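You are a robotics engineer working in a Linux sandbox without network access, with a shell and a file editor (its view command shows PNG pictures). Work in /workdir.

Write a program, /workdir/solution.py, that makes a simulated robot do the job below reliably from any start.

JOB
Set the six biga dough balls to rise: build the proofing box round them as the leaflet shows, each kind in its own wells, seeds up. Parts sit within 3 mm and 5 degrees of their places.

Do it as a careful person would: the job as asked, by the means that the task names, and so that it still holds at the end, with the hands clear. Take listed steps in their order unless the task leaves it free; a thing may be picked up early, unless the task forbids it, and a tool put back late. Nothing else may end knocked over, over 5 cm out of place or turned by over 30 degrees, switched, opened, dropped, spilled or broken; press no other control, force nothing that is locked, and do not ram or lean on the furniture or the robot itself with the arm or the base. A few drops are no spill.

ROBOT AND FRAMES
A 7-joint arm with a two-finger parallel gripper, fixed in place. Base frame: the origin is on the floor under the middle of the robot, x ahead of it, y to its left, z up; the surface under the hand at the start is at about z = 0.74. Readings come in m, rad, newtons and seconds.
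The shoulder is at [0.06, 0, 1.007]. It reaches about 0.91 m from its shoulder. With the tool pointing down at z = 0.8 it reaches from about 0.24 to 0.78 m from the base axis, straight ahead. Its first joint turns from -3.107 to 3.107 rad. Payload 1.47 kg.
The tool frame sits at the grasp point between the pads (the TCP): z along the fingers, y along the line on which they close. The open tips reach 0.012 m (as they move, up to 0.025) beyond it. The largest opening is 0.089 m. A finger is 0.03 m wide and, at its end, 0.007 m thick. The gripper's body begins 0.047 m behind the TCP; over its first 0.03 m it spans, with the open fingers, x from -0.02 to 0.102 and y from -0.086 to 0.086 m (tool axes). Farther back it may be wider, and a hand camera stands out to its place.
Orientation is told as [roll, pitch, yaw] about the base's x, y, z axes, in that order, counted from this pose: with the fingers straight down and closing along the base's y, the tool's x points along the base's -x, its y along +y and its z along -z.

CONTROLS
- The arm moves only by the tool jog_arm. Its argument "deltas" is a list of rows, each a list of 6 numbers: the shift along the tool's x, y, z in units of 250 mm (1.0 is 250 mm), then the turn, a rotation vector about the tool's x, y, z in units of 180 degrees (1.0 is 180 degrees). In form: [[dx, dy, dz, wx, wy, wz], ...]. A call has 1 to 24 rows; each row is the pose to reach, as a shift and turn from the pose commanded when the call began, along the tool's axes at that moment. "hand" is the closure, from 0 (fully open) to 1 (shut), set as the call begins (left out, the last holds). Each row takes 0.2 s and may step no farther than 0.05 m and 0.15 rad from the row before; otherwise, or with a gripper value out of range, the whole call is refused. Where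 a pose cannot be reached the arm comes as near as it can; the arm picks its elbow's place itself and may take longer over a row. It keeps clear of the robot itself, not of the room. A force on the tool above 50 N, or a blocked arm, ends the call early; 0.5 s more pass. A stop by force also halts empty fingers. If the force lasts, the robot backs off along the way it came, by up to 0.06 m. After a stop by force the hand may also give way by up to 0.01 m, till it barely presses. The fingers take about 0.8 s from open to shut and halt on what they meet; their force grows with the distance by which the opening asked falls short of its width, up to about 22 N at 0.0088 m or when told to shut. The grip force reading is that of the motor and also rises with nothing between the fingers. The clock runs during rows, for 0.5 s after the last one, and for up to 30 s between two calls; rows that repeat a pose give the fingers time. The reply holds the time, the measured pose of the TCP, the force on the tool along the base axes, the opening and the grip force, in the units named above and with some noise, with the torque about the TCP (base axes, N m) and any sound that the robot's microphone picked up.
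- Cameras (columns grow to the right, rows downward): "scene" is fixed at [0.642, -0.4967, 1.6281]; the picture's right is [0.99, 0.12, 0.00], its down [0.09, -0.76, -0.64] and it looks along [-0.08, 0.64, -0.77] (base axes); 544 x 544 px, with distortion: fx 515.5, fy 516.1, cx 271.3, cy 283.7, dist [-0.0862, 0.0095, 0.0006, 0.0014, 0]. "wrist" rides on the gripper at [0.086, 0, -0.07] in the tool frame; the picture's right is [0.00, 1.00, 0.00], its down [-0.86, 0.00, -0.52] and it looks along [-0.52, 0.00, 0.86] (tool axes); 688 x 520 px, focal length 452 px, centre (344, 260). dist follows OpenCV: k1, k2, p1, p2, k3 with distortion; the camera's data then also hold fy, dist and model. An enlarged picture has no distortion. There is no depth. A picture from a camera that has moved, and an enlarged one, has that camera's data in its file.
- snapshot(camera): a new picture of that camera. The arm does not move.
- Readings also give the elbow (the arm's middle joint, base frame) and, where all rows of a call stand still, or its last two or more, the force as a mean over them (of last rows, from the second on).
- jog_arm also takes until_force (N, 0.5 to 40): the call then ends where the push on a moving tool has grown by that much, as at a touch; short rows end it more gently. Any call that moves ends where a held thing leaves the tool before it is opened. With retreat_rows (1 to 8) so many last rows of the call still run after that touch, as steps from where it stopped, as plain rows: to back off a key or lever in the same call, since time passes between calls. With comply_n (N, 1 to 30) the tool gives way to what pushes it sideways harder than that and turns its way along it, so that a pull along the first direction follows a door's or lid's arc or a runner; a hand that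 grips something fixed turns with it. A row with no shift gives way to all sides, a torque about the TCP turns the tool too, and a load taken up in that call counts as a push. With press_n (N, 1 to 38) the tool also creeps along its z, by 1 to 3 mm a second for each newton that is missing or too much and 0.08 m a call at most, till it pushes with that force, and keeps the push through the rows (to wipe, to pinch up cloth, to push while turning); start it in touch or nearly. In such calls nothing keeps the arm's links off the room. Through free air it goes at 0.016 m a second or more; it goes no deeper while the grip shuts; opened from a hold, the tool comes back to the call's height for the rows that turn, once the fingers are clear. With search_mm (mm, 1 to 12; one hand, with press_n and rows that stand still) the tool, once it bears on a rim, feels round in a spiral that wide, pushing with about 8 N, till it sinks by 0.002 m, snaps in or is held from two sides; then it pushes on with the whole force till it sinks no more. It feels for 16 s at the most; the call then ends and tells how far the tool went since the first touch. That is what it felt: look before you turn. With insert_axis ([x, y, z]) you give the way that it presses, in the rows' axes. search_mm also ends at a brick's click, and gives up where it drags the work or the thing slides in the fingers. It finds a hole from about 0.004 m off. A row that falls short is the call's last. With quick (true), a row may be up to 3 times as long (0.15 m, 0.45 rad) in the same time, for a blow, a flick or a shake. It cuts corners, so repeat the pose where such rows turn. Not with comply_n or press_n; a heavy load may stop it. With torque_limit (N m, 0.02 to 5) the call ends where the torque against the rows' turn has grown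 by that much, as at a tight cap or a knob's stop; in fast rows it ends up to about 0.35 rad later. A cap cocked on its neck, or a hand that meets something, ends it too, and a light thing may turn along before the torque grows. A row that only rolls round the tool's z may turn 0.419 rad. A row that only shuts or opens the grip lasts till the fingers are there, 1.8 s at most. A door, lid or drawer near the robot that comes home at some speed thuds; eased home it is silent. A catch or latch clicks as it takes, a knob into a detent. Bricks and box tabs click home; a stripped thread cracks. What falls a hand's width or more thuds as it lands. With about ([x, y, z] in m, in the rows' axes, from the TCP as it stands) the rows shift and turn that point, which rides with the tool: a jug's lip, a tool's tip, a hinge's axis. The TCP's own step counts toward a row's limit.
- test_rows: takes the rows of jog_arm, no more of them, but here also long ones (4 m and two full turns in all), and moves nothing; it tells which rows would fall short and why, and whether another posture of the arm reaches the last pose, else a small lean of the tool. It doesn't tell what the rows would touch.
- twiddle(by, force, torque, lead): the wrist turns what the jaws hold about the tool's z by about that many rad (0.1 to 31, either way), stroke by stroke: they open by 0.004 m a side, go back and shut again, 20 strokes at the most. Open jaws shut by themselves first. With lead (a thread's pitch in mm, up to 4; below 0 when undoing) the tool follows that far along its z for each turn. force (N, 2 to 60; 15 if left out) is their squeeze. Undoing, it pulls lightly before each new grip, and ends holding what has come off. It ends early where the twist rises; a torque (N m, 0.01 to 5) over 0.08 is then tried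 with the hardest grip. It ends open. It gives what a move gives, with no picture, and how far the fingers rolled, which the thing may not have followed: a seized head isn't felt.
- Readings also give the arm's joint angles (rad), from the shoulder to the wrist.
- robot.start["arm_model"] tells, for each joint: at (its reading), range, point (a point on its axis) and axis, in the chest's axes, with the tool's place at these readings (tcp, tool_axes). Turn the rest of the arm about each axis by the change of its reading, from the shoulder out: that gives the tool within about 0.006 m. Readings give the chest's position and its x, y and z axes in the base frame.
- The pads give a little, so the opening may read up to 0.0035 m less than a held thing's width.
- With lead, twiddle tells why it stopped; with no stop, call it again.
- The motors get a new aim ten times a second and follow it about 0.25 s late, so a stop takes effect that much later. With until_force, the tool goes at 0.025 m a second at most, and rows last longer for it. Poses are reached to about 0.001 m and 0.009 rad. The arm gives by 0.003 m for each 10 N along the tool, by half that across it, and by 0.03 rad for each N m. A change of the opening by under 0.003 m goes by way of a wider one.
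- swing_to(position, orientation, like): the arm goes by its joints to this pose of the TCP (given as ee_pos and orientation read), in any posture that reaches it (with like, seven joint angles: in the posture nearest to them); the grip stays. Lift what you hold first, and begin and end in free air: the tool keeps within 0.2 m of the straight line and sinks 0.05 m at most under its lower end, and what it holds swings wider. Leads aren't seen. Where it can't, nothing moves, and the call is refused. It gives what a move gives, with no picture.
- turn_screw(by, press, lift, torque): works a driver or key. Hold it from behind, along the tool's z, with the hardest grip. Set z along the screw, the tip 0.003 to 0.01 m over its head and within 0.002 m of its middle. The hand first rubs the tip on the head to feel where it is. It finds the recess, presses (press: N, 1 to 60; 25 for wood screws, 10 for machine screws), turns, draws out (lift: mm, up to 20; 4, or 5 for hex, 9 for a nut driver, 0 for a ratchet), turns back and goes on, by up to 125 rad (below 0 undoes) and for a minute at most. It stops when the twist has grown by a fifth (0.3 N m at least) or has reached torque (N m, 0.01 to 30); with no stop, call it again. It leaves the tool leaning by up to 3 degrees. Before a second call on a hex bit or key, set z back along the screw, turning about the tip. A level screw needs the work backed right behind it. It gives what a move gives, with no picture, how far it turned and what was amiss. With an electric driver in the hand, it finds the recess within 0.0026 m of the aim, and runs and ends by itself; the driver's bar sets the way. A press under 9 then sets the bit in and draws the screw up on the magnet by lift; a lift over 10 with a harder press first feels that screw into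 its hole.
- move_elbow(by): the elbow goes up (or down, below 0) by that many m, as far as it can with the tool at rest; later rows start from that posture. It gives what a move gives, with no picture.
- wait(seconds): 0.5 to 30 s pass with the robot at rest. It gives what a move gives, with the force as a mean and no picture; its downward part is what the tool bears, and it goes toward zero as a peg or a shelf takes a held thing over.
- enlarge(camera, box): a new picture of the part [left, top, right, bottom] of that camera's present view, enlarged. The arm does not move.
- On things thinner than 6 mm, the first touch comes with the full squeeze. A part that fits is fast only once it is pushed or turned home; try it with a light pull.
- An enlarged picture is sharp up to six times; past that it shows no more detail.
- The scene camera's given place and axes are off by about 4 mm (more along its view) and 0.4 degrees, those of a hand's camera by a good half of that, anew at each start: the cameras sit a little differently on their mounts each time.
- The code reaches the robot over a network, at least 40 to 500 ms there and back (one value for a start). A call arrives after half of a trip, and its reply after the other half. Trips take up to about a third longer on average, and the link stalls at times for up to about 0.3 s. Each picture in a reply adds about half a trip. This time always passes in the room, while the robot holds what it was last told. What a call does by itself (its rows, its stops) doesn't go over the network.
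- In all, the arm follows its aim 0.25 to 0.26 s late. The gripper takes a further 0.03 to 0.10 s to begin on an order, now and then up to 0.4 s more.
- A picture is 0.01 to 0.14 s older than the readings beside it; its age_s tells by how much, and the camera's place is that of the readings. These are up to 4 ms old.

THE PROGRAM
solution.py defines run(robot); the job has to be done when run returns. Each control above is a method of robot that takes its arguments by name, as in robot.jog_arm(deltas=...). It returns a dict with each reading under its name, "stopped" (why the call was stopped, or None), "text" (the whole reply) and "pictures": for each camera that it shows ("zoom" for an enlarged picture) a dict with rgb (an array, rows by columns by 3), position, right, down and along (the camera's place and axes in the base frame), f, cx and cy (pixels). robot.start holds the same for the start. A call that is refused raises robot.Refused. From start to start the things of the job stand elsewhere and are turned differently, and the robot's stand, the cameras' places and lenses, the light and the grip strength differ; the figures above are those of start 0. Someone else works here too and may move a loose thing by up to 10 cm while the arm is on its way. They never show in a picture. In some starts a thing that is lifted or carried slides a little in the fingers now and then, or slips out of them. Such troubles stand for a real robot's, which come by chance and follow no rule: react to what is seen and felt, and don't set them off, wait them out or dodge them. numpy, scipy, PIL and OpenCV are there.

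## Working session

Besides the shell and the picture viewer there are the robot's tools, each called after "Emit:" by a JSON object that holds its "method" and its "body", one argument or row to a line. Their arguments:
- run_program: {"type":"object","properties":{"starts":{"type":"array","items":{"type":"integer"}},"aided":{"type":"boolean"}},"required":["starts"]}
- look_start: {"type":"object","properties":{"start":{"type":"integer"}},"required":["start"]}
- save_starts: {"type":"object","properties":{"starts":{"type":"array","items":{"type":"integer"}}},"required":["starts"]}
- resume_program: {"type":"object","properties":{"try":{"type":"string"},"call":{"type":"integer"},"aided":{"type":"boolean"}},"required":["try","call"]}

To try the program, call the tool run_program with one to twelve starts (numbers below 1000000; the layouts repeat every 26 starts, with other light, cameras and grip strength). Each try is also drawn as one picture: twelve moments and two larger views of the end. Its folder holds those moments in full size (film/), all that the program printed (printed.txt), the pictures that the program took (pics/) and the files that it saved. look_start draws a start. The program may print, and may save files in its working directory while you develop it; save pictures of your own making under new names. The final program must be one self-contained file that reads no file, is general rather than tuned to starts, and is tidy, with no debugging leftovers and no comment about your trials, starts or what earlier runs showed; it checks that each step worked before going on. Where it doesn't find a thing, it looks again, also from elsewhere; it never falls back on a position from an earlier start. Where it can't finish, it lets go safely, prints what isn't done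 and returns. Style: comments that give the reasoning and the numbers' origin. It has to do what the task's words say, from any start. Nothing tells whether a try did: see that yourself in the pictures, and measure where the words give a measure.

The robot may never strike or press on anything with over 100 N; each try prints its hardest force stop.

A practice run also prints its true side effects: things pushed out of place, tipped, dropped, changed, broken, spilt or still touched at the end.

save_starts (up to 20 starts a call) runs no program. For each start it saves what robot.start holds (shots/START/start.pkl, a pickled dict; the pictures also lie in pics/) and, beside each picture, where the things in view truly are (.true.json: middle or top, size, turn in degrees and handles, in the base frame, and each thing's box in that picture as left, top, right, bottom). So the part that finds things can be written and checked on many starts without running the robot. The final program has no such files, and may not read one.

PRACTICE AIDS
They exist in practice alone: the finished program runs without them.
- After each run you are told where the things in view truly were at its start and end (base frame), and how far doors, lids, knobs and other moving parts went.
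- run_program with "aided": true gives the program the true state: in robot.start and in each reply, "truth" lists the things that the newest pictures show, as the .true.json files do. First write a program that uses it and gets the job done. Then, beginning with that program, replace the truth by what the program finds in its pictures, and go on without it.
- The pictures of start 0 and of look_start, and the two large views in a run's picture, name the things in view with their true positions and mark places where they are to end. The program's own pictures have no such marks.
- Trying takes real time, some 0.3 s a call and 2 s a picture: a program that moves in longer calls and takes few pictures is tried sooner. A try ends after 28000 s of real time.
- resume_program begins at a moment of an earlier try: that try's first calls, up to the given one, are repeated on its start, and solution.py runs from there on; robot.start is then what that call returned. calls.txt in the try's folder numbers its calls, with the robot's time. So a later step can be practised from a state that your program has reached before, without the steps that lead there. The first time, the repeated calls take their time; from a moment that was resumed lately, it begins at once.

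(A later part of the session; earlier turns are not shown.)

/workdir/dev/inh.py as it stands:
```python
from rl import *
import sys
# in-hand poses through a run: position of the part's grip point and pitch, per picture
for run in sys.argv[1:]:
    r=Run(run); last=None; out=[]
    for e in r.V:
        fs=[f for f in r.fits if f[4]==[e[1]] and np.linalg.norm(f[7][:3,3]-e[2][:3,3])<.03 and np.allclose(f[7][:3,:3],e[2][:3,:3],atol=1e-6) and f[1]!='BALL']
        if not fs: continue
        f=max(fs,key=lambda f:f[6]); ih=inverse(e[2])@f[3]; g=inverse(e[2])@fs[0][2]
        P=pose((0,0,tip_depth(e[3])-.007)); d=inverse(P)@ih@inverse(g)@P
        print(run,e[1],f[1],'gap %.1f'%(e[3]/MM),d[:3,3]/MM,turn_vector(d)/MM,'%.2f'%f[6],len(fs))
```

Emit:
{"method": "run_program", "body": {
  "starts": [52,53,54,56,58,60]
}}

```text
start 52: the program ran to its end; ended at 378 s after 180 calls; force stops 0; side effects: none; picture: runs/024_start52/film.png
truly, at the start (base frame, m): proofing box base middle [0.426, 0.299, 0.799], turned -45.0 degrees; terracotta warming tile middle [0.277, 0.217, 0.748], turned 157.0 degrees; roll pan middle [0.682, 0.154, 0.752], turned -42.0 degrees; wooden rail middle [0.472, 0.438, 0.75], turned 139.0 degrees; wooden rail middle [0.58, 0.394, 0.75], turned -44.0 degrees; floured dough ball middle [0.426, 0.054, 0.77], turned -169.0 degrees; floured dough ball middle [0.636, -0.137, 0.758], turned 97.0 degrees; poppy seed dough ball middle [0.824, 0.194, 0.758], turned 147.0 degrees; poppy seed dough ball middle [0.535, 0.11, 0.77], turned -45.0 degrees; flax seed dough ball middle [0.561, -0.038, 0.77], turned -15.0 degrees; flax seed dough ball middle [0.725, 0.286, 0.758], turned 23.0 degrees; short side pane middle [0.245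, 0.573, 0.797], turned -50.0 degrees; short side pane middle [0.276, 0.599, 0.797], turned -50.0 degrees; long side pane middle [0.307, 0.624, 0.797], turned -50.0 degrees; long side pane middle [0.338, 0.65, 0.797], turned -50.0 degrees; proofing box lid middle [0.164, 0.449, 0.759], turned -44.0 degrees
truly, at the end (base frame, m): proofing box base middle [0.426, 0.299, 0.799], turned -45.0 degrees; terracotta warming tile middle [0.426, 0.299, 0.768], turned 135.0 degrees; roll pan middle [0.375, 0.309, 0.793], turned -93.0 degrees; wooden rail middle [0.462, 0.334, 0.77], turned -45.0 degrees; floured dough ball middle [0.426, 0.054, 0.77], turned -169.0 degrees; floured dough ball middle [0.636, -0.137, 0.758], turned 97.0 degrees; poppy seed dough ball middle [0.824, 0.194, 0.758], turned 147.0 degrees; poppy seed dough ball middle [0.535, 0.11, 0.77], turned -45.0 degrees; flax seed dough ball middle [0.561, -0.038, 0.77], turned -15.0 degrees; flax seed dough ball middle [0.725, 0.286, 0.758], turned 23.0 degrees; short side pane middle [0.245, 0.573, 0.797], turned -50.0 degrees; short side pane middle [0.276, 0.599, 0.797], turned -50.0 degrees; long side pane middle [0.307, 0.624, 0.797], turned -50.0 degrees; long side pane middle [0.338, 0.65, 0.797], turned -50.0 degrees; proofing box lid middle [0.164, 0.449, 0.759], turned -44.0 degrees; dial thermometer middle [0.905, 0.125, 0.753], turned -95.0 degrees
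lost []
Trying again: a move ended early (stopped in row 1: the held thing left the tool; the commanded pose is now the measured one).
Trying again: the proofing box base is not where it was.
Trying again: the proofing box base is not where it was.
Trying again: the proofing box base is not where it was.
Trying again: the proofing box base is not where it was.
Trying again: the proofing box base is not where it was.
f.lacking()[0].where[:3, 3])
    ~~~~~~~~~~~~~~~^^^^^^^^^^^^^^^^^^^^^^^^^^^^^^^^
  File "solution.py", line 1325, in look_round
    views.append(self.look_at(point, 0.42, facing + side, CAMERA_LEAN - slant * DEG))
                 ~~~~~~~~~~~~^^^^^^^^^^^^^^^^^^^^^^^^^^^^^^^^^^^^^^^^^^^^^^^^^^^^^^^
  File "solution.py", line 1189, in look_at
    self.travel(tool)
    ~~~~~~~~~~~^^^^^^
  File "solution.py", line 1172, in travel
    self.arm.swing(p)
    ~~~~~~~~~~~~~~^^^
  File "solution.py", line 268, in swing
    raise Trouble(f"a swing ended early ({self.reading['stopped']})")
<run_path>.Trouble: a swing ended early (the held thing left the tool; the commanded pose is now the measured one)

start 53: the program ran to its end; ended at 352 s after 152 calls; force stops 0; side effects: proof pan is still touched; picture: runs/024_start53/film.png
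truly, at the start (base frame, m): proofing box base middle [0.474, -0.043, 0.799], turned -91.0 degrees; terracotta warming tile middle [0.324, 0.026, 0.748], turned -92.0 degrees; roll pan middle [0.645, -0.338, 0.752], turned -174.0 degrees; wooden rail middle [0.598, -0.04, 0.75], turned -90.0 degrees; wooden rail middle [0.647, -0.065, 0.75], turned -102.0 degrees; floured dough ball middle [0.298, -0.199, 0.764], turned -179.0 degrees; floured dough ball middle [0.469, -0.519, 0.758], turned 63.0 degrees; poppy seed dough ball middle [0.35, -0.381, 0.77], turned 108.0 degrees; poppy seed dough ball middle [0.369, -0.522, 0.758], turned 32.0 degrees; flax seed dough ball middle [0.433, -0.378, 0.77], turned -47.0 degrees; flax seed dough ball middle [0.291, -0.49, 0.758], turned -76.0 degrees; short side pane middle [0.529, 0.248, 0.797], turned -97.0 degrees; short side pane middle [0.569, 0.244, 0.797], turned -97.0 degrees; long side pane middle [0.608, 0.239, 0.797], turned -97.0 degrees; long side pane middle [0.648, 0.234, 0.797], turned -97.0 degrees; proofing box lid middle [0.39, 0.344, 0.759], turned 91.0 degrees
truly, at the end (base frame, m): proofing box base middle [0.474, -0.043, 0.799], turned -91.0 degrees; terracotta warming tile middle [0.475, -0.044, 0.768], turned -91.0 degrees; roll pan middle [0.461, -0.091, 0.849], turned -91.0 degrees; wooden rail middle [0.424, -0.042, 0.77], turned 89.0 degrees; floured dough ball middle [0.298, -0.199, 0.764], turned -179.0 degrees; floured dough ball middle [0.469, -0.519, 0.758], turned 63.0 degrees; poppy seed dough ball middle [0.35, -0.381, 0.77], turned 108.0 degrees; poppy seed dough ball middle [0.369, -0.522, 0.758], turned 32.0 degrees; flax seed dough ball middle [0.433, -0.378, 0.77], turned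 -47.0 degrees; flax seed dough ball middle [0.291, -0.49, 0.758], turned -76.0 degrees; short side pane middle [0.529, 0.248, 0.797], turned -97.0 degrees; short side pane middle [0.569, 0.244, 0.797], turned -97.0 degrees; long side pane middle [0.608, 0.239, 0.797], turned -97.0 degrees; long side pane middle [0.648, 0.234, 0.797], turned -97.0 degrees; proofing box lid middle [0.39, 0.344, 0.759], turned 91.0 degrees; dial thermometer middle [0.616, -0.504, 0.753], turned -11.0 degrees
lost []
Trying again: the proofing box base is not where it was.
Trying again: the proofing box base is not where it was.
Trying again: the roll pan is not seen in the hand.
Trying again: the roll pan is not seen in the hand.
Trying again: the roll pan is not seen in the hand.
Trying again: the roll pan is not seen in the hand.
Traceback (most recent call last):
  File "solution.py", line 1853, in run
    try: job(robot)
         ~~~^^^^^^^
  File "solution.py", line 1868, in job
    c.put(k, c.one(hk), seat)
    ~~~~~^^^^^^^^^^^^^^^^^^^^
  File "solution.py", line 1779, in put
    raise Trouble(f"the {kind.name} is not in its place")
<run_path>.Trouble: the roll pan is not in its place

start 54: the program ran to its end; ended at 270 s after 110 calls; force stops 0; side effects: proof rail1 is still touched; picture: runs/024_start54/film.png
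truly, at the start (base frame, m): proofing box base middle [0.463, 0.11, 0.799], turned -90.0 degrees; terracotta warming tile middle [0.315, 0.09, 0.748], turned -97.0 degrees; roll pan middle [0.566, -0.147, 0.752], turned -80.0 degrees; wooden rail middle [0.591, 0.198, 0.75], turned 92.0 degrees; wooden rail middle [0.652, 0.161, 0.75], turned -79.0 degrees; floured dough ball middle [0.419, -0.136, 0.77], turned -12.0 degrees; floured dough ball middle [0.608, -0.389, 0.758], turned -81.0 degrees; poppy seed dough ball middle [0.302, -0.189, 0.77], turned 85.0 degrees; poppy seed dough ball middle [0.409, -0.068, 0.77], turned -93.0 degrees; flax seed dough ball middle [0.451, -0.329, 0.758], turned -130.0 degrees; flax seed dough ball middle [0.423, -0.228, 0.77], turned -155.0 degrees; short side pane middle [0.513, 0.417, 0.797], turned -88.0 degrees; short side pane middle [0.553, 0.418, 0.797], turned -88.0 degrees; long side pane middle [0.593, 0.42, 0.797], turned -88.0 degrees; long side pane middle [0.633, 0.421, 0.797], turned -88.0 degrees; proofing box lid middle [0.377, 0.403, 0.759], turned -89.0 degrees
truly, at the end (base frame, m): proofing box base middle [0.463, 0.11, 0.799], turned -90.0 degrees; terracotta warming tile middle [0.463, 0.111, 0.768], turned 90.0 degrees; roll pan middle [0.566, -0.147, 0.752], turned -80.0 degrees; wooden rail middle [0.591, 0.198, 0.75], turned 92.0 degrees; wooden rail middle [0.671, 0.101, 0.886], turned -78.0 degrees; floured dough ball middle [0.419, -0.136, 0.77], turned -12.0 degrees; floured dough ball middle [0.608, -0.389, 0.758], turned -81.0 degrees; poppy seed dough ball middle [0.302, -0.189, 0.77], turned 85.0 degrees; poppy seed dough ball middle [0.409, -0.068, 0.77], turned -93.0 degrees;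 flax seed dough ball middle [0.451, -0.329, 0.758], turned -130.0 degrees; flax seed dough ball middle [0.423, -0.228, 0.77], turned -155.0 degrees; short side pane middle [0.513, 0.417, 0.797], turned -88.0 degrees; short side pane middle [0.553, 0.418, 0.797], turned -88.0 degrees; long side pane middle [0.593, 0.42, 0.797], turned -88.0 degrees; long side pane middle [0.633, 0.421, 0.797], turned -88.0 degrees; proofing box lid middle [0.377, 0.403, 0.759], turned -89.0 degrees
lost []
Trying again: the proofing box base is not where it was.
Trying again: the wooden rail is not where it was.
Trying again: the wooden rail cannot be set down as it is held.
Trying again: the wooden rail cannot be set down as it is held.
Trying again: the wooden rail cannot be set down as it is held.
Trying again: the wooden rail cannot be set down as it is held.
Trying again: the wooden rail cannot be set down as it is held.
Traceback (most recent call last):
  File "solution.py", line 1853, in run
    try: job(robot)
         ~~~^^^^^^^
  File "solution.py", line 1868, in job
    c.put(k, c.one(hk), seat)
    ~~~~~^^^^^^^^^^^^^^^^^^^^
  File "solution.py", line 1779, in put
    raise Trouble(f"the {kind.name} is not in its place")
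<run_path>.Trouble: the wooden rail is not in its place

start 56: the program ran to its end; ended at 144 s after 56 calls; force stops 0; side effects: proof rail1 is still touched; picture: runs/024_start56/film.png
truly, at the start (base frame, m): proofing box base middle [0.468, 0.332, 0.799], turned -50.0 degrees; terracotta warming tile middle [0.282, 0.287, 0.748], turned 128.0 degrees; roll pan middle [0.708, 0.204, 0.752], turned -41.0 degrees; wooden rail middle [0.593, 0.409, 0.75], turned -46.0 degrees; wooden rail middle [0.588, 0.483, 0.75], turned -48.0 degrees; floured dough ball middle [0.355, 0.182, 0.758], turned 119.0 degrees; floured dough ball middle [0.428, 0.141, 0.758], turned -161.0 degrees; poppy seed dough ball middle [0.749, -0.081, 0.758], turned 175.0 degrees; poppy seed dough ball middle [0.661, 0.056, 0.77], turned -48.0 degrees; flax seed dough ball middle [0.562, 0.042, 0.77], turned 163.0 degrees; flax seed dough ball middle [0.753, 0.34, 0.758], turned 28.0 degrees; short side pane middle [0.269, 0.635, 0.797], turned -62.0 degrees; short side pane middle [0.305, 0.654, 0.797], turned -62.0 degrees; long side pane middle [0.34, 0.672, 0.797], turned -62.0 degrees; long side pane middle [0.375, 0.691, 0.797], turned -62.0 degrees; proofing box lid middle [0.176, 0.505, 0.759], turned -40.0 degrees
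truly, at the end (base frame, m): proofing box base middle [0.468, 0.332, 0.799], turned -50.0 degrees; terracotta warming tile middle [0.467, 0.332, 0.768], turned 130.0 degrees; roll pan middle [0.708, 0.204, 0.752], turned -41.0 degrees; wooden rail middle [0.593, 0.409, 0.75], turned -46.0 degrees; wooden rail middle [0.59, 0.483, 0.885], turned -48.0 degrees; floured dough ball middle [0.355, 0.182, 0.758], turned 119.0 degrees; floured dough ball middle [0.428, 0.141, 0.758], turned -161.0 degrees; poppy seed dough ball middle [0.749, -0.081, 0.758], turned 175.0 degrees; poppy seed dough ball middle [0.661, 0.056, 0.77], turned -48.0 degrees; flax seed dough ball middle [0.562, 0.042, 0.77], turned 163.0 degrees; flax seed dough ball middle [0.753, 0.34, 0.758], turned 28.0 degrees; short side pane middle [0.269, 0.635, 0.797], turned -62.0 degrees; short side pane middle [0.305, 0.654, 0.797], turned -62.0 degrees; long side pane middle [0.34, 0.672, 0.797], turned -62.0 degrees; long side pane middle [0.375, 0.691, 0.797], turned -62.0 degrees; proofing box lid middle [0.176, 0.505, 0.759], turned -40.0 degrees
lost ['pane stand']
Trying again: the wooden rail cannot be set down as it is held.
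Trying again: the wooden rail cannot be set down as it is held.
Trying again: the wooden rail cannot be set down as it is held.
Trying again: the wooden rail cannot be set down as it is held.
Trying again: the wooden rail cannot be set down as it is held.
Trying again: the wooden rail cannot be set down as it is held.
Traceback (most recent call last):
  File "solution.py", line 1853, in run
    try: job(robot)
         ~~~^^^^^^^
  File "solution.py", line 1868, in job
    c.put(k, c.one(hk), seat)
    ~~~~~^^^^^^^^^^^^^^^^^^^^
  File "solution.py", line 1779, in put
    raise Trouble(f"the {kind.name} is not in its place")
<run_path>.Trouble: the wooden rail is not in its place

start 58: the program ran to its end; ended at 359 s after 165 calls; force stops 0; side effects: none; picture: runs/024_start58/film.png
truly, at the start (base frame, m): proofing box base middle [0.495, 0.262, 0.799], turned -53.0 degrees; terracotta warming tile middle [0.45, 0.074, 0.748], turned -51.0 degrees; roll pan middle [0.722, 0.123, 0.752], turned -41.0 degrees; wooden rail middle [0.655, 0.364, 0.75], turned -44.0 degrees; wooden rail middle [0.594, 0.371, 0.75], turned -45.0 degrees; floured dough ball middle [0.513, -0.019, 0.77], turned 56.0 degrees; floured dough ball middle [0.793, -0.094, 0.758], turned -47.0 degrees; poppy seed dough ball middle [0.63, -0.112, 0.77], turned 26.0 degrees; poppy seed dough ball middle [0.576, 0.064, 0.77], turned -128.0 degrees; flax seed dough ball middle [0.728, -0.188, 0.758], turned 0.0 degrees; flax seed dough ball middle [0.662, -0.017, 0.77], turned -45.0 degrees; short side pane middle [0.352, 0.495, 0.797], turned -29.0 degrees; short side pane middle [0.371, 0.53, 0.797], turned -29.0 degrees; long side pane middle [0.39, 0.565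, 0.797], turned -29.0 degrees; long side pane middle [0.41, 0.6, 0.797], turned -29.0 degrees; proofing box lid middle [0.201, 0.394, 0.759], turned -49.0 degrees
truly, at the end (base frame, m): proofing box base middle [0.495, 0.262, 0.799], turned -53.0 degrees; roll pan middle [0.491, 0.267, 0.792], turned -18.0 degrees; wooden rail middle [0.535, 0.293, 0.77], turned -53.0 degrees; wooden rail middle [0.456, 0.232, 0.77], turned 127.0 degrees; floured dough ball middle [0.513, -0.019, 0.77], turned 56.0 degrees; floured dough ball middle [0.793, -0.094, 0.758], turned -47.0 degrees; poppy seed dough ball middle [0.63, -0.112, 0.77], turned 26.0 degrees; poppy seed dough ball middle [0.576, 0.064, 0.77], turned -128.0 degrees; flax seed dough ball middle [0.728, -0.188, 0.758], turned 0.0 degrees; flax seed dough ball middle [0.662, -0.017, 0.77], turned -45.0 degrees; short side pane middle [0.352, 0.495, 0.797], turned -29.0 degrees; short side pane middle [0.371, 0.53, 0.797], turned -29.0 degrees; long side pane middle [0.39, 0.565, 0.797], turned -29.0 degrees; long side pane middle [0.41, 0.6, 0.797], turned -29.0 degrees; proofing box lid middle [0.201, 0.394, 0.759], turned -49.0 degrees; dial thermometer middle [0.93, 0.058, 0.753], turned -25.0 degrees
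lost []
Trying again: a move ended early (stopped in row 1: the held thing left the tool; the commanded pose is now the measured one).
Trying again: the proofing box base is not where it was.
Trying again: the proofing box base is not where it was.
Trying again: the proofing box base is not where it was.
f.lacking()[0].where[:3, 3])
    ~~~~~~~~~~~~~~~^^^^^^^^^^^^^^^^^^^^^^^^^^^^^^^^
  File "solution.py", line 1325, in look_round
    views.append(self.look_at(point, 0.42, facing + side, CAMERA_LEAN - slant * DEG))
                 ~~~~~~~~~~~~^^^^^^^^^^^^^^^^^^^^^^^^^^^^^^^^^^^^^^^^^^^^^^^^^^^^^^^
  File "solution.py", line 1189, in look_at
    self.travel(tool)
    ~~~~~~~~~~~^^^^^^
  File "solution.py", line 1172, in travel
    self.arm.swing(p)
    ~~~~~~~~~~~~~~^^^
  File "solution.py", line 268, in swing
    raise Trouble(f"a swing ended early ({self.reading['stopped']})")
<run_path>.Trouble: a swing ended early (the held thing left the tool; the commanded pose is now the measured one)

start 60: the program ran to its end; ended at 411 s after 179 calls; force stops 0; side effects: proof pan is still touched; picture: runs/024_start60/film.png
truly, at the start (base frame, m): proofing box base middle [0.462, 0.264, 0.799], turned -45.0 degrees; terracotta warming tile middle [0.34, 0.181, 0.748], turned -53.0 degrees; roll pan middle [0.723, 0.177, 0.752], turned -43.0 degrees; wooden rail middle [0.546, 0.367, 0.75], turned -42.0 degrees; wooden rail middle [0.58, 0.437, 0.75], turned -59.0 degrees; floured dough ball middle [0.453, 0.079, 0.758], turned -45.0 degrees; floured dough ball middle [0.529, 0.054, 0.77], turned -124.0 degrees; poppy seed dough ball middle [0.583, -0.124, 0.763], turned 62.0 degrees; poppy seed dough ball middle [0.678, -0.176, 0.758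], turned 47.0 degrees; flax seed dough ball middle [0.766, -0.125, 0.758], turned 89.0 degrees; flax seed dough ball middle [0.474, -0.022, 0.763], turned 144.0 degrees; short side pane middle [0.321, 0.557, 0.797], turned -44.0 degrees; short side pane middle [0.348, 0.586, 0.797], turned -44.0 degrees; long side pane middle [0.376, 0.615, 0.797], turned -44.0 degrees; long side pane middle [0.404, 0.643, 0.797], turned -44.0 degrees; proofing box lid middle [0.165, 0.453, 0.759], turned -47.0 degrees
truly, at the end (base frame, m): proofing box base middle [0.462, 0.264, 0.799], turned -45.0 degrees; terracotta warming tile middle [0.462, 0.264, 0.768], turned -45.0 degrees; roll pan middle [0.474, 0.161, 1.021], turned 139.0 degrees; wooden rail middle [0.497, 0.299, 0.77], turned 135.0 degrees; wooden rail middle [0.427, 0.228, 0.77], turned -45.0 degrees; floured dough ball middle [0.453, 0.079, 0.758], turned -45.0 degrees; floured dough ball middle [0.529, 0.054, 0.77], turned -124.0 degrees; poppy seed dough ball middle [0.583, -0.124, 0.763], turned 62.0 degrees; poppy seed dough ball middle [0.678, -0.176, 0.758], turned 47.0 degrees; flax seed dough ball middle [0.766, -0.125, 0.758], turned 89.0 degrees; flax seed dough ball middle [0.474, -0.022, 0.763], turned 144.0 degrees; short side pane middle [0.321, 0.557, 0.797], turned -44.0 degrees; short side pane middle [0.348, 0.586, 0.797], turned -44.0 degrees; long side pane middle [0.376, 0.615, 0.797], turned -44.0 degrees; long side pane middle [0.404, 0.643, 0.797], turned -44.0 degrees; proofing box lid middle [0.165, 0.453, 0.759], turned -47.0 degrees
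lost []
Trying again: the proofing box base is not where it was.
Trying again: the proofing box base is not where it was.
Trying again: the proofing box base is not where it was.
Trying again: the proofing box base is not where it was.
Trying again: the proofing box base is not where it was.
Trying again: the proofing box base is not where it was.
Traceback (most recent call last):
  File "solution.py", line 1853, in run
    try: job(robot)
         ~~~^^^^^^^
  File "solution.py", line 1868, in job
    c.put(k, c.one(hk), seat)
    ~~~~~^^^^^^^^^^^^^^^^^^^^
  File "solution.py", line 1779, in put
    raise Trouble(f"the {kind.name} is not in its place")
<run_path>.Trouble: the roll pan is not in its place
```

```bash
cd /workdir; cat > dev/tr.sh <<'E'
#!/bin/bash
# tr.sh RUN k before [width]: the lines before the k-th trouble
f=$(ls -d runs/$1*|head -1)/log.txt; n=$(grep -n TROUBLE $f | sed -n "$2p" | cut -d: -f1)
head -n $n $f | grep -v "snapshot\|^settle" | tail -n $3 | sed -E "s/jog_arm/j/; s/swing_to 0/sw/; s/ q3 [-0-9.]*//; s/\{'hand': ([0-9.]{1,5})[0-9]*\}/h\1/; s/\{'until_force': ([0-9.]*)\}/u\1/; s/stopped in row ([0-9]*): the force.*/TOUCH\1/; s/ +/ /g" | cut -c1-${4:-130}
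E
chmod +x dev/tr.sh; for s in 52 58 53; do echo == $s; dev/tr.sh 024_start$s 1 14; done;  echo; dev/tr.sh 024_start60 1 8;  dev/tr.sh 024_start54 1 4; dev/tr.sh 024_start56 1 6
```

```text
== 52
 fit BASE [72.] d [0.16,-0.1,0.] [0.,0.,-0.81] sup 0.84 0.80 at [427.3,298.45,739.65] -45.07
 fit RAIL [72.] d [-0.56,0.13,0.] [0.06,-0.05,-0.17] sup 0.97 0.80 at [462.4,334.25,759.65] -45.08
check [-0.56,0.13,0.] 0.009817 0.00454
===== 2 wooden rail after call 72
#73 175.5 j 1 h0.729 [479.9,315.,897.8] F [0.,0.9,0.4] [0.03,-0.01,0.03] gap 24.0/0N 
#74 176.9 sw [491.1,423.1,898.2] F [0.3,0.,-0.2] [-0.03,0.01,0.01] gap 24.0/0N 
 fit RAIL [75.] d [0.24,-0.77,0.09] [-0.04,0.03,-0.5] sup 1.00 1.00 at [472.68,437.83,740.48] -41.06
#76 181.6 j 7 u4 [489.9,421.2,815.3] F [-0.2,0.3,0.1] [0.,0.,-0.01] gap 24.0/0N 
 fit RAIL [75.,77.] d [0.08,0.12,0.13] [-0.,0.15,-0.01] sup 1.00 1.00 at [472.81,437.86,740.61] -41.06
#78 185.0 j 10 u4 [490.1,421.4,776.8] F [0.1,1.,0.] [-0.01,0.,0.] gap 24.0/0N 
#79 186.4 j 1 h1.0 [490.2,421.4,777.] F [-0.6,-0.3,-0.5] [0.,0.02,-0.01] gap 14.2/28N 
#80 188.1 j 5 [490.6,422.4,805.6] F [0.3,0.8,0.8] [-0.01,0.01,0.04] gap 0.2/15N 
#81 189.1 j 7 [490.5,422.2,805.3] F [0.1,0.3,0.7] [0.,0.01,-0.01] gap 0.2/22N stopped in row 1: the held thing left the tool; the 
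TROUBLE a move ended early (stopped in row 1: the held thing left the tool; the commanded pose is now the measured one)
== 58
 search BALL [2.,12.,14.,22.] d [-1.,0.5,7.] sup 0.65 0.66 at [661.,-18.5,753.]
 search BALL [2.,12.,14.] d [-1.,1.,-2.] sup 0.78 0.81 at [792.,-95.,744.]
 search BALL [2.,4.,12.,14.,20.,22.,24.] d [-1.,1.,8.] sup 0.72 0.78 at [512.,-20.5,754.]
===== 0 terracotta warming tile after call 24
#25 85.0 j 1 h0.279 [475.5,268.8,1017.1] F [0.6,-0.7,-0.4] [0.04,-0.04,0.03] gap 64.0/0N 
#26 89.4 sw [477.9,35.9,897.3] F [-0.3,0.6,-0.6] [0.01,0.01,0.] gap 64.0/0N 
 fit TILE [27.] d [-0.51,0.41,-0.76] [-0.04,-0.52,-1.36] sup 1.00 1.00 at [449.04,72.89,740.47] -51.29
#28 94.5 j 7 u4 [460.4,59.5,807.] F [1.3,0.1,0.1] [0.02,0.03,0.] gap 64.0/0N 
 fit TILE [27.,29.] d [-0.55,-0.1,0.01] [-0.15,-1.18,-0.1] sup 0.95 1.00 at [448.62,73.25,740.48] -51.30
#30 97.8 j 11 u4 [452.1,68.5,768.2] F [-0.2,0.3,0.] [0.01,0.,0.01] gap 64.0/0N 
#31 99.0 j 1 h0.617 [452.2,68.4,768.5] F [-0.1,-0.3,0.8] [0.06,0.04,0.06] gap 53.7/25N 
#32 100.7 j 5 [452.2,68.8,799.] F [-0.9,0.6,0.2] [-0.02,-0.05,0.02] gap 34.0/0N 
#33 101.6 j 7 [452.,68.9,798.7] F [-0.5,0.4,0.] [-0.01,0.04,-0.02] gap 34.0/0N stopped in row 1: the held thing left the tool; the
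TROUBLE a move ended early (stopped in row 1: the held thing left the tool; the commanded pose is now the measured one)
== 53
 fit PAN [120.] d [-0.32,0.43,-5.08] [-34.11,-4.72,0.94] sup 0.74 0.66 at [470.09,-92.44,868.13] 89.42
 fit PAN [120.] d [-2.27,-0.18,-6.08] [-29.97,41.09,7.55] sup 0.36 0.34 at [470.67,-92.59,865.45] 88.94
 fit BASE [120.] d [-0.98,-0.03,0.] [0.,0.,1.33] sup 0.56 0.27 at [472.93,-44.12,740.23] 89.50
#121 267.5 j 3 [400.9,-44.,909.3] F [0.2,0.1,-2.] [0.03,0.12,0.02] gap 3.2/26N 
#122 271.8 j 7 u4 [401.9,-44.3,823.9] F [0.4,0.5,-2.1] [0.,0.15,0.03] gap 3.2/26N 
 fit PAN [123.] d [-0.18,-0.38,-0.18] [-4.52,0.46,-0.27] sup 0.74 0.67 at [473.03,-43.53,784.66] 89.54
 fit PAN [123.] d [-0.18,-0.38,-0.18] [-4.52,0.46,-0.27] sup 0.74 0.67 at [473.03,-43.53,784.66] 89.54
 fit PAN [123.] d [-0.63,-1.06,-4.12] [-36.39,28.98,5.18] sup 0.32 0.26 at [472.51,-44.41,782.41] 89.11
 fit PAN [123.] d [-2.44,-0.7,4.17] [16.14,-22.91,2.88] sup 0.26 0.20 at [474.24,-40.65,773.83] 89.42
 fit PAN [123.] d [0.13,-0.95,-0.91] [-1.52,6.89,0.66] sup 0.21 0.14 at [473.61,-44.17,773.62] 89.47
 fit BASE [120.,123.] d [-0.16,-0.16,0.] [0.,0.,-1.45] sup 0.85 0.00 at [473.08,-44.28,740.23] 89.42
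 search BASE [123.] d [0.,-12.,0.] sup 0.29 0.90 at [472.93,-56.12,740.23]
 fit BASE [123.] d [-0.,-0.07,-0.] [0.,0.,-2.06] sup 0.75 0.00 at [472.99,-56.12,740.23] 89.38
TROUBLE the proofing box base is not where it was

 fit PAN [112.] d [-0.1,-0.21,0.87] [3.16,3.72,-1.93] sup 0.79 0.78 at [461.84,263.98,783.8] -44.87
 fit PAN [112.] d [-0.14,-0.08,-3.03] [2.52,3.59,-2.07] sup 0.80 0.79 at [461.89,263.98,783.76] -44.86
 fit PAN [112.] d [-1.54,0.1,1.89] [-11.2,18.34,-5.01] sup 0.28 0.21 at [462.89,263.96,775.83] -44.68
 fit PAN [112.] d [-2.22,0.13,3.66] [-36.3,-7.12,-10.92] sup 0.23 0.17 at [464.26,263.87,771.87] -44.38
 fit BASE [109.,112.] d [-0.06,0.16,0.] [0.,0.,0.73] sup 0.88 0.00 at [462.44,264.13,740.24] -45.01
 search BASE [112.] d [-15.,15.,0.] sup 0.36 0.90 at [447.37,278.98,740.24]
 fit BASE [112.] d [-0.,0.18,-0.] [-0.,0.,0.74] sup 0.73 0.00 at [447.49,279.1,740.24] -45.00
TROUBLE the proofing box base is not where it was
 fit BASE [43.,46.] d [0.,-0.05,0.] [0.,0.,-0.81] sup 0.74 0.17 at [463.58,111.26,740.08] -90.06
 search BASE [46.] d [0.,-4.,0.] sup 0.53 0.79 at [463.63,107.26,740.08]
 fit BASE [46.] d [-2.89,-0.06,0.17] [0.23,0.02,-1.39] sup 0.72 0.23 at [463.57,110.16,740.25] -90.09
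TROUBLE the proofing box base is not where it was
#52 137.9 j 11 u4 [570.7,498.8,773.5] F [0.,-0.6,-0.1] [0.01,0.02,-0.01] gap 23.8/0N 
#53 139.3 j 1 h1.0 [570.8,498.8,773.5] F [-1.1,0.3,0.8] [0.06,0.02,0.02] gap 13.9/28N 
#54 141.1 j 5 [571.,499.1,804.] F [0.6,0.2,0.3] [0.04,0.01,-0.03] gap 13.9/28N 
#55 143.2 j 7 [572.2,499.3,908.6] F [0.1,-0.1,-1.1] [0.02,0.02,0.] gap 13.9/28N 
 fit RAIL [56.] d [0.02,-0.62,-1.52] [-2.75,8.07,4.32] sup 1.00 1.00 at [590.7,483.64,875.76] -48.10
TROUBLE the wooden rail cannot be set down as it is held
```

```bash
cd /workdir; python3 dev/inh.py 024_start52 024_start53 024_start54 024_start58 024_start60 | awk '{$1=substr($1,10)}1' | cut -c1-80 | awk '$3!="PAN" || ++c[$1]<=4' | column -c 200; python3 dev/rl.py 024_start53 2 .7 117 120 123 > /dev/null 2>&1 || grep snapshot runs/024_start53/log.txt | cut -d' ' -f1 | tr '\n' ' '
```

```text
#2 #4 #6 #8 #10 #12 #14 #16 #18 #20 #22 #24 #26 #28 #31 #33 #38 #40 #43 #52 #56 #58 #63 #66 #69 #78 #81 #83 #88 #91 #94 #105 #108 #110 #115 #120 #123 #126 #128 #130 #132 #135 #138 #140 #142 #144 #146 #148 #150 #152 bash: column: command not found
```

```bash
cd /workdir/dev; wc -l src/*; cat src/10_geom.py src/20_arm.py
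```

```text
   87 src/10_geom.py
  187 src/20_arm.py
  137 src/30_shapes.py
   92 src/40_parts.py
  216 src/50_vision.py
   54 src/55_match.py
  139 src/60_kinds.py
  133 src/65_find.py
  148 src/70_cell.py
  158 src/75_watch.py
  290 src/80_skills.py
  140 src/90_job.py
 1781 total
import itertools
from collections import namedtuple

import cv2
import numpy as np
from scipy.spatial import ConvexHull, KDTree
from scipy.spatial.transform import Rotation

MM = 1e-3
DEG = np.pi / 180
UP = np.array([0.0, 0.0, 1.0])
TABLE = 0.74                              # height of the table, from the robot's data sheet
FINGERS_DOWN = np.diag([-1.0, 1.0, -1.0])  # the tool's axes at orientation [0, 0, 0]


class Trouble(Exception):
    """A step did not work; the message says what was seen or felt."""


# --------------------------------------------------------------------------------------
# Poses are 4 x 4 matrices
# --------------------------------------------------------------------------------------

def turn(vector):
    return cv2.Rodrigues(np.asarray(vector, float))[0]


def turn_vector(matrix):
    return Rotation.from_matrix(matrix[:3, :3]).as_rotvec()


def pose(position=(0, 0, 0), axes=np.eye(3)):
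    result = np.eye(4)
    result[:3, :3], result[:3, 3] = axes, position
    return result


def level(x, y, z, yaw=0.0):
    return pose((x, y, z), turn(UP * yaw))


def inverse(p):
    return pose(-p[:3, :3].T @ p[:3, 3], p[:3, :3].T)


def apply(p, points):
    return np.asarray(points) @ p[:3, :3].T + p[:3, 3]


def shifted(p, by):
    return pose(p[:3, 3] + by, p[:3, :3])


def raised(p, by):
    return shifted(p, UP * by)


def at_height(p, z):
    return raised(p, z - p[2, 3])


def wrap(angle, period=2 * np.pi):
    return (angle + period / 2) % period - period / 2


def yaw_of(p):
    """Heading of a pose, taken from its y axis, which stays level when a tool is pitched."""
    return np.arctan2(-p[0, 1], p[1, 1])


def tilt_of(p):
    return np.arccos(np.clip(p[2, 2], -1, 1))


def distance(a, b):
    return np.linalg.norm(a[:3, 3] - b[:3, 3])


def tool_axes(yaw, pitch=0.0):
    """Fingers down, camera looking towards yaw. Pitch raises the camera over the fingers."""
    return turn(UP * yaw) @ turn((0, pitch, 0)) @ FINGERS_DOWN


def unit(v):
    return v / np.maximum(np.linalg.norm(v, axis=-1, keepdims=True), 1e-12)


# --------------------------------------------------------------------------------------
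# The arm
# --------------------------------------------------------------------------------------

FULL_GAP = 0.0888
SHIFT_STEP, TURN_STEP = 1 * MM, 0.009     # how finely the arm can be moved (data sheet)


def whole_steps(values, step):
    """Rounds to whole steps, a little towards zero so that noise causes no hunting."""
    return np.sign(values) * np.floor(np.abs(values) / step + 0.42) * step


def tip_depth(gap):
    """How far the finger tips stand beyond the TCP. The fingers swing on links, so the
    depth follows a circle through 12 mm (open) and 25 mm (nearly shut)."""
    return 0.0253 - 0.053 + np.sqrt(0.053 ** 2 - (gap / 2 - 0.0093) ** 2)


def tool_pose(reading):
    angles = Rotation.from_euler("xyz", reading["orientation"])
    return pose(reading["ee_pos"], angles.as_matrix() @ FINGERS_DOWN)


class Arm:
    """Moves the tool to poses given in the base frame."""

    def __init__(self, robot):
        self.robot = robot
        self.reading = robot.start
        self.aim = self.tool               # the pose last commanded; jog rows count from it
        self.asked_gap = self.gap
        model = robot.start["arm_model"]
        chest = pose(robot.start["chest position"], np.transpose(robot.start["chest axes"]))
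        self.rest = np.array(model["at"])
        self.rest_tool = pose(apply(chest, model["tcp"]), self.tool[:3, :3])
        self.pivots = apply(chest, model["point"])
        self.axes = unit(np.array(model["axis"]) @ chest[:3, :3].T)
        self.limits = np.array(model["range"])

    @property
    def tool(self):
        return tool_pose(self.reading)

    @property
    def gap(self):
        return self.reading["finger_gap"]

    @property
    def joints(self):
        return np.array(self.reading["joint angles"])

    def bearing(self, point):
        """Direction and distance of a point from the shoulder, seen from above."""
        d = np.asarray(point)[:2] - self.pivots[0, :2]
        return np.arctan2(d[1], d[0]), np.hypot(*d)

    def forward(self, joints):
        """The tool's pose and the 6 x 7 Jacobian at these joint angles."""
        link, axes, pivots = np.eye(4), np.empty((7, 3)), np.empty((7, 3))
        for k, change in enumerate(joints - self.rest):
            axes[k], pivots[k] = link[:3, :3] @ self.axes[k], apply(link, self.pivots[k])
            r = turn(self.axes[k] * change)
            link = link @ pose(self.pivots[k] - r @ self.pivots[k], r)
        tool = link @ self.rest_tool
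        return tool, np.vstack([np.cross(axes, tool[:3, 3] - pivots).T, axes.T])

    def posture(self, goal, spare=0.1):
        """Joint angles for a pose with the elbow straight up, or None.

        The joints must have spare (rad) to their ends, to the stretched arm (joint 4 at 0.4)
        and to the straight wrist (joint 6 at 0), so that small corrections remain possible."""
        wrist = goal[:3, 3] - 0.25 * goal[:3, 2]
        if np.linalg.norm(wrist - self.pivots[0]) > 0.76:
            return None
        heading, _ = self.bearing(wrist)
        q = np.array([heading, 0.4, 0, 1.6, 0, 1.2, wrap(heading - yaw_of(goal) - np.pi)])
        free = [0, 1, 3, 4, 5, 6]
        for _ in range(20):
            tool, jacobian = self.forward(q)
            error = np.r_[goal[:3, 3] - tool[:3, 3], turn_vector(goal @ inverse(tool))]
            if np.abs(error).max() < 3e-4:
                q[6] = wrap(q[6])
                margins = np.r_[q - self.limits[:, 0], self.limits[:, 1] - q,
                                (q[3] - 0.4) / 2, q[5] / 1.5]
                return q if margins.min() > spare else None
            j = jacobian[:, free]
            step = np.linalg.solve(j.T @ j + 1e-5 * np.eye(6), j.T @ error)
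            q[free] += step * min(1, 0.5 / np.abs(step).max())
        return None

    def within_reach(self, goal):
        """The pose, leaning outward (or inward, if near) by as much as the arm needs to get there."""
        heading, radius = self.bearing(goal[:3, 3])
        for lean in np.arange(0, 25, 3) * DEG * np.sign(radius - 0.4):
            leaning = pose(goal[:3, 3], turn(turn(UP * heading) @ (0, -lean, 0)) @ goal[:3, :3])
            if self.posture(leaning, 0.2) is not None:
                return leaning
        return goal

    def jog(self, poses, **options):
        """Runs through the poses; returns why the robot stopped early, or None."""
        for first in range(0, len(poses), 20):
            part = poses[first:first + 20]
            local = [inverse(self.aim) @ p for p in part]
            rows = [np.r_[p[:3, 3] / 0.25, turn_vector(p) / np.pi].tolist() for p in local]
            self.reading = self.robot.jog_arm(deltas=rows, **options)
            start, self.aim = self.aim, part[-1]
            miss = inverse(self.aim) @ self.tool
            astray = np.linalg.norm(miss[:3, 3]) > 6 * MM or np.linalg.norm(turn_vector(miss)) > 0.05
            if self.reading["stopped"] or astray:
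                # After a touch the robot aims at how far it got along its way; after any
                # other stop, at where it stands.
                way = unit(self.aim[:3, 3] - start[:3, 3])
                got = shifted(start, way * (way @ (self.tool - start)[:3, 3]))
                self.aim = got if "row's line" in self.reading["text"] else self.tool
                return self.reading["stopped"] or "the arm fell short"
        return None

    @staticmethod
    def line(start, goal, step=0.04, spin=None):
        """Poses along the straight way to the goal, eased at both ends.

        spin is the turn about the vertical, where the short way round is not wanted."""
        spin = wrap(yaw_of(goal) - yaw_of(start)) if spin is None else spin
        lean = turn_vector(turn(-UP * spin) @ goal[:3, :3] @ start[:3, :3].T)
        rows = max(distance(start, goal) / step, (abs(spin) + np.linalg.norm(lean)) / 0.14)
        speeds = np.ones(max(int(np.ceil(rows)), 1))
        if len(speeds) > 2:
            speeds = np.r_[0.5, speeds[1:], 0.5]
        return [pose(start[:3, 3] + s * (goal[:3, 3] - start[:3, 3]),
                     turn(UP * spin * s) @ turn(lean * s) @ start[:3, :3])
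                for s in np.cumsum(speeds) / speeds.sum()]

    def move(self, *corners, step=0.04, spin=None):
        """Straight moves through free air. Each corner's row is repeated, so that the arm
        comes to rest there and does not cut it."""
        stop = self.jog([p for start, goal in zip((self.aim, *corners), corners)
                         for p in self.line(start, goal, step, spin) + [goal]])
        if stop:
            raise Trouble(f"a move ended early ({stop})")

    def settle(self, goal, point=(0, 0, 0)):
        """Brings a point that rides with the tool, and the tool's axes, as near to goal as the
        drives allow. They move in whole steps, so the aim is changed by whole steps too."""
        for _ in range(3):
            spin = whole_steps(turn_vector(goal @ inverse(self.tool)), TURN_STEP)
            turned = pose(self.tool[:3, 3], turn(spin) @ self.tool[:3, :3])
            shift = whole_steps(apply(goal, point) - apply(turned, point), SHIFT_STEP)
            note("settle", (apply(goal, point) - apply(self.tool, point)) / MM, turn_vector(goal @ inverse(self.tool)) / MM)
            if not (spin.any() or shift[:2].any() or abs(shift[2]) > SHIFT_STEP):
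                break
            self.move(pose(self.aim[:3, 3] + shift, turn(spin) @ self.aim[:3, :3]))

    def feel(self):
        """The mean force and torque on the tool at rest."""
        self.jog([self.aim] * 3)
        return np.r_[self.reading["force"], self.reading["moment"]]

    def spin_to(self, goal):
        """The turn about the vertical that keeps the last joint inside its range."""
        q = self.posture(goal)
        if q is None:
            raise Trouble("a pose is out of reach")
        short = wrap(yaw_of(goal) - yaw_of(self.aim))
        swept = self.bearing(goal[:3, 3])[0] - self.bearing(self.aim[:3, 3])[0]
        wanted = swept - (q[6] - self.joints[6])
        return wanted + wrap(short - wanted)

    def swing(self, goal):
        """A move by the joints, which also brings the elbow back up."""
        q = self.posture(goal)
        if q is None:
            raise Trouble("a pose is out of reach")
        angles = Rotation.from_matrix(goal[:3, :3] @ FINGERS_DOWN).as_euler("xyz")
        self.reading = self.robot.swing_to(position=goal[:3, 3].tolist(),
                                           orientation=angles.tolist(), like=q.tolist())
        self.aim = goal
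        if self.reading["stopped"] or distance(self.tool, goal) > 4 * MM:
            self.aim = self.tool
            raise Trouble(f"a swing ended early ({self.reading['stopped']})")

    def set_gap(self, gap):
        self.asked_gap = max(gap, 0)
        self.jog([self.aim], hand=float(np.clip(1 - gap / FULL_GAP, 0, 1)))
```

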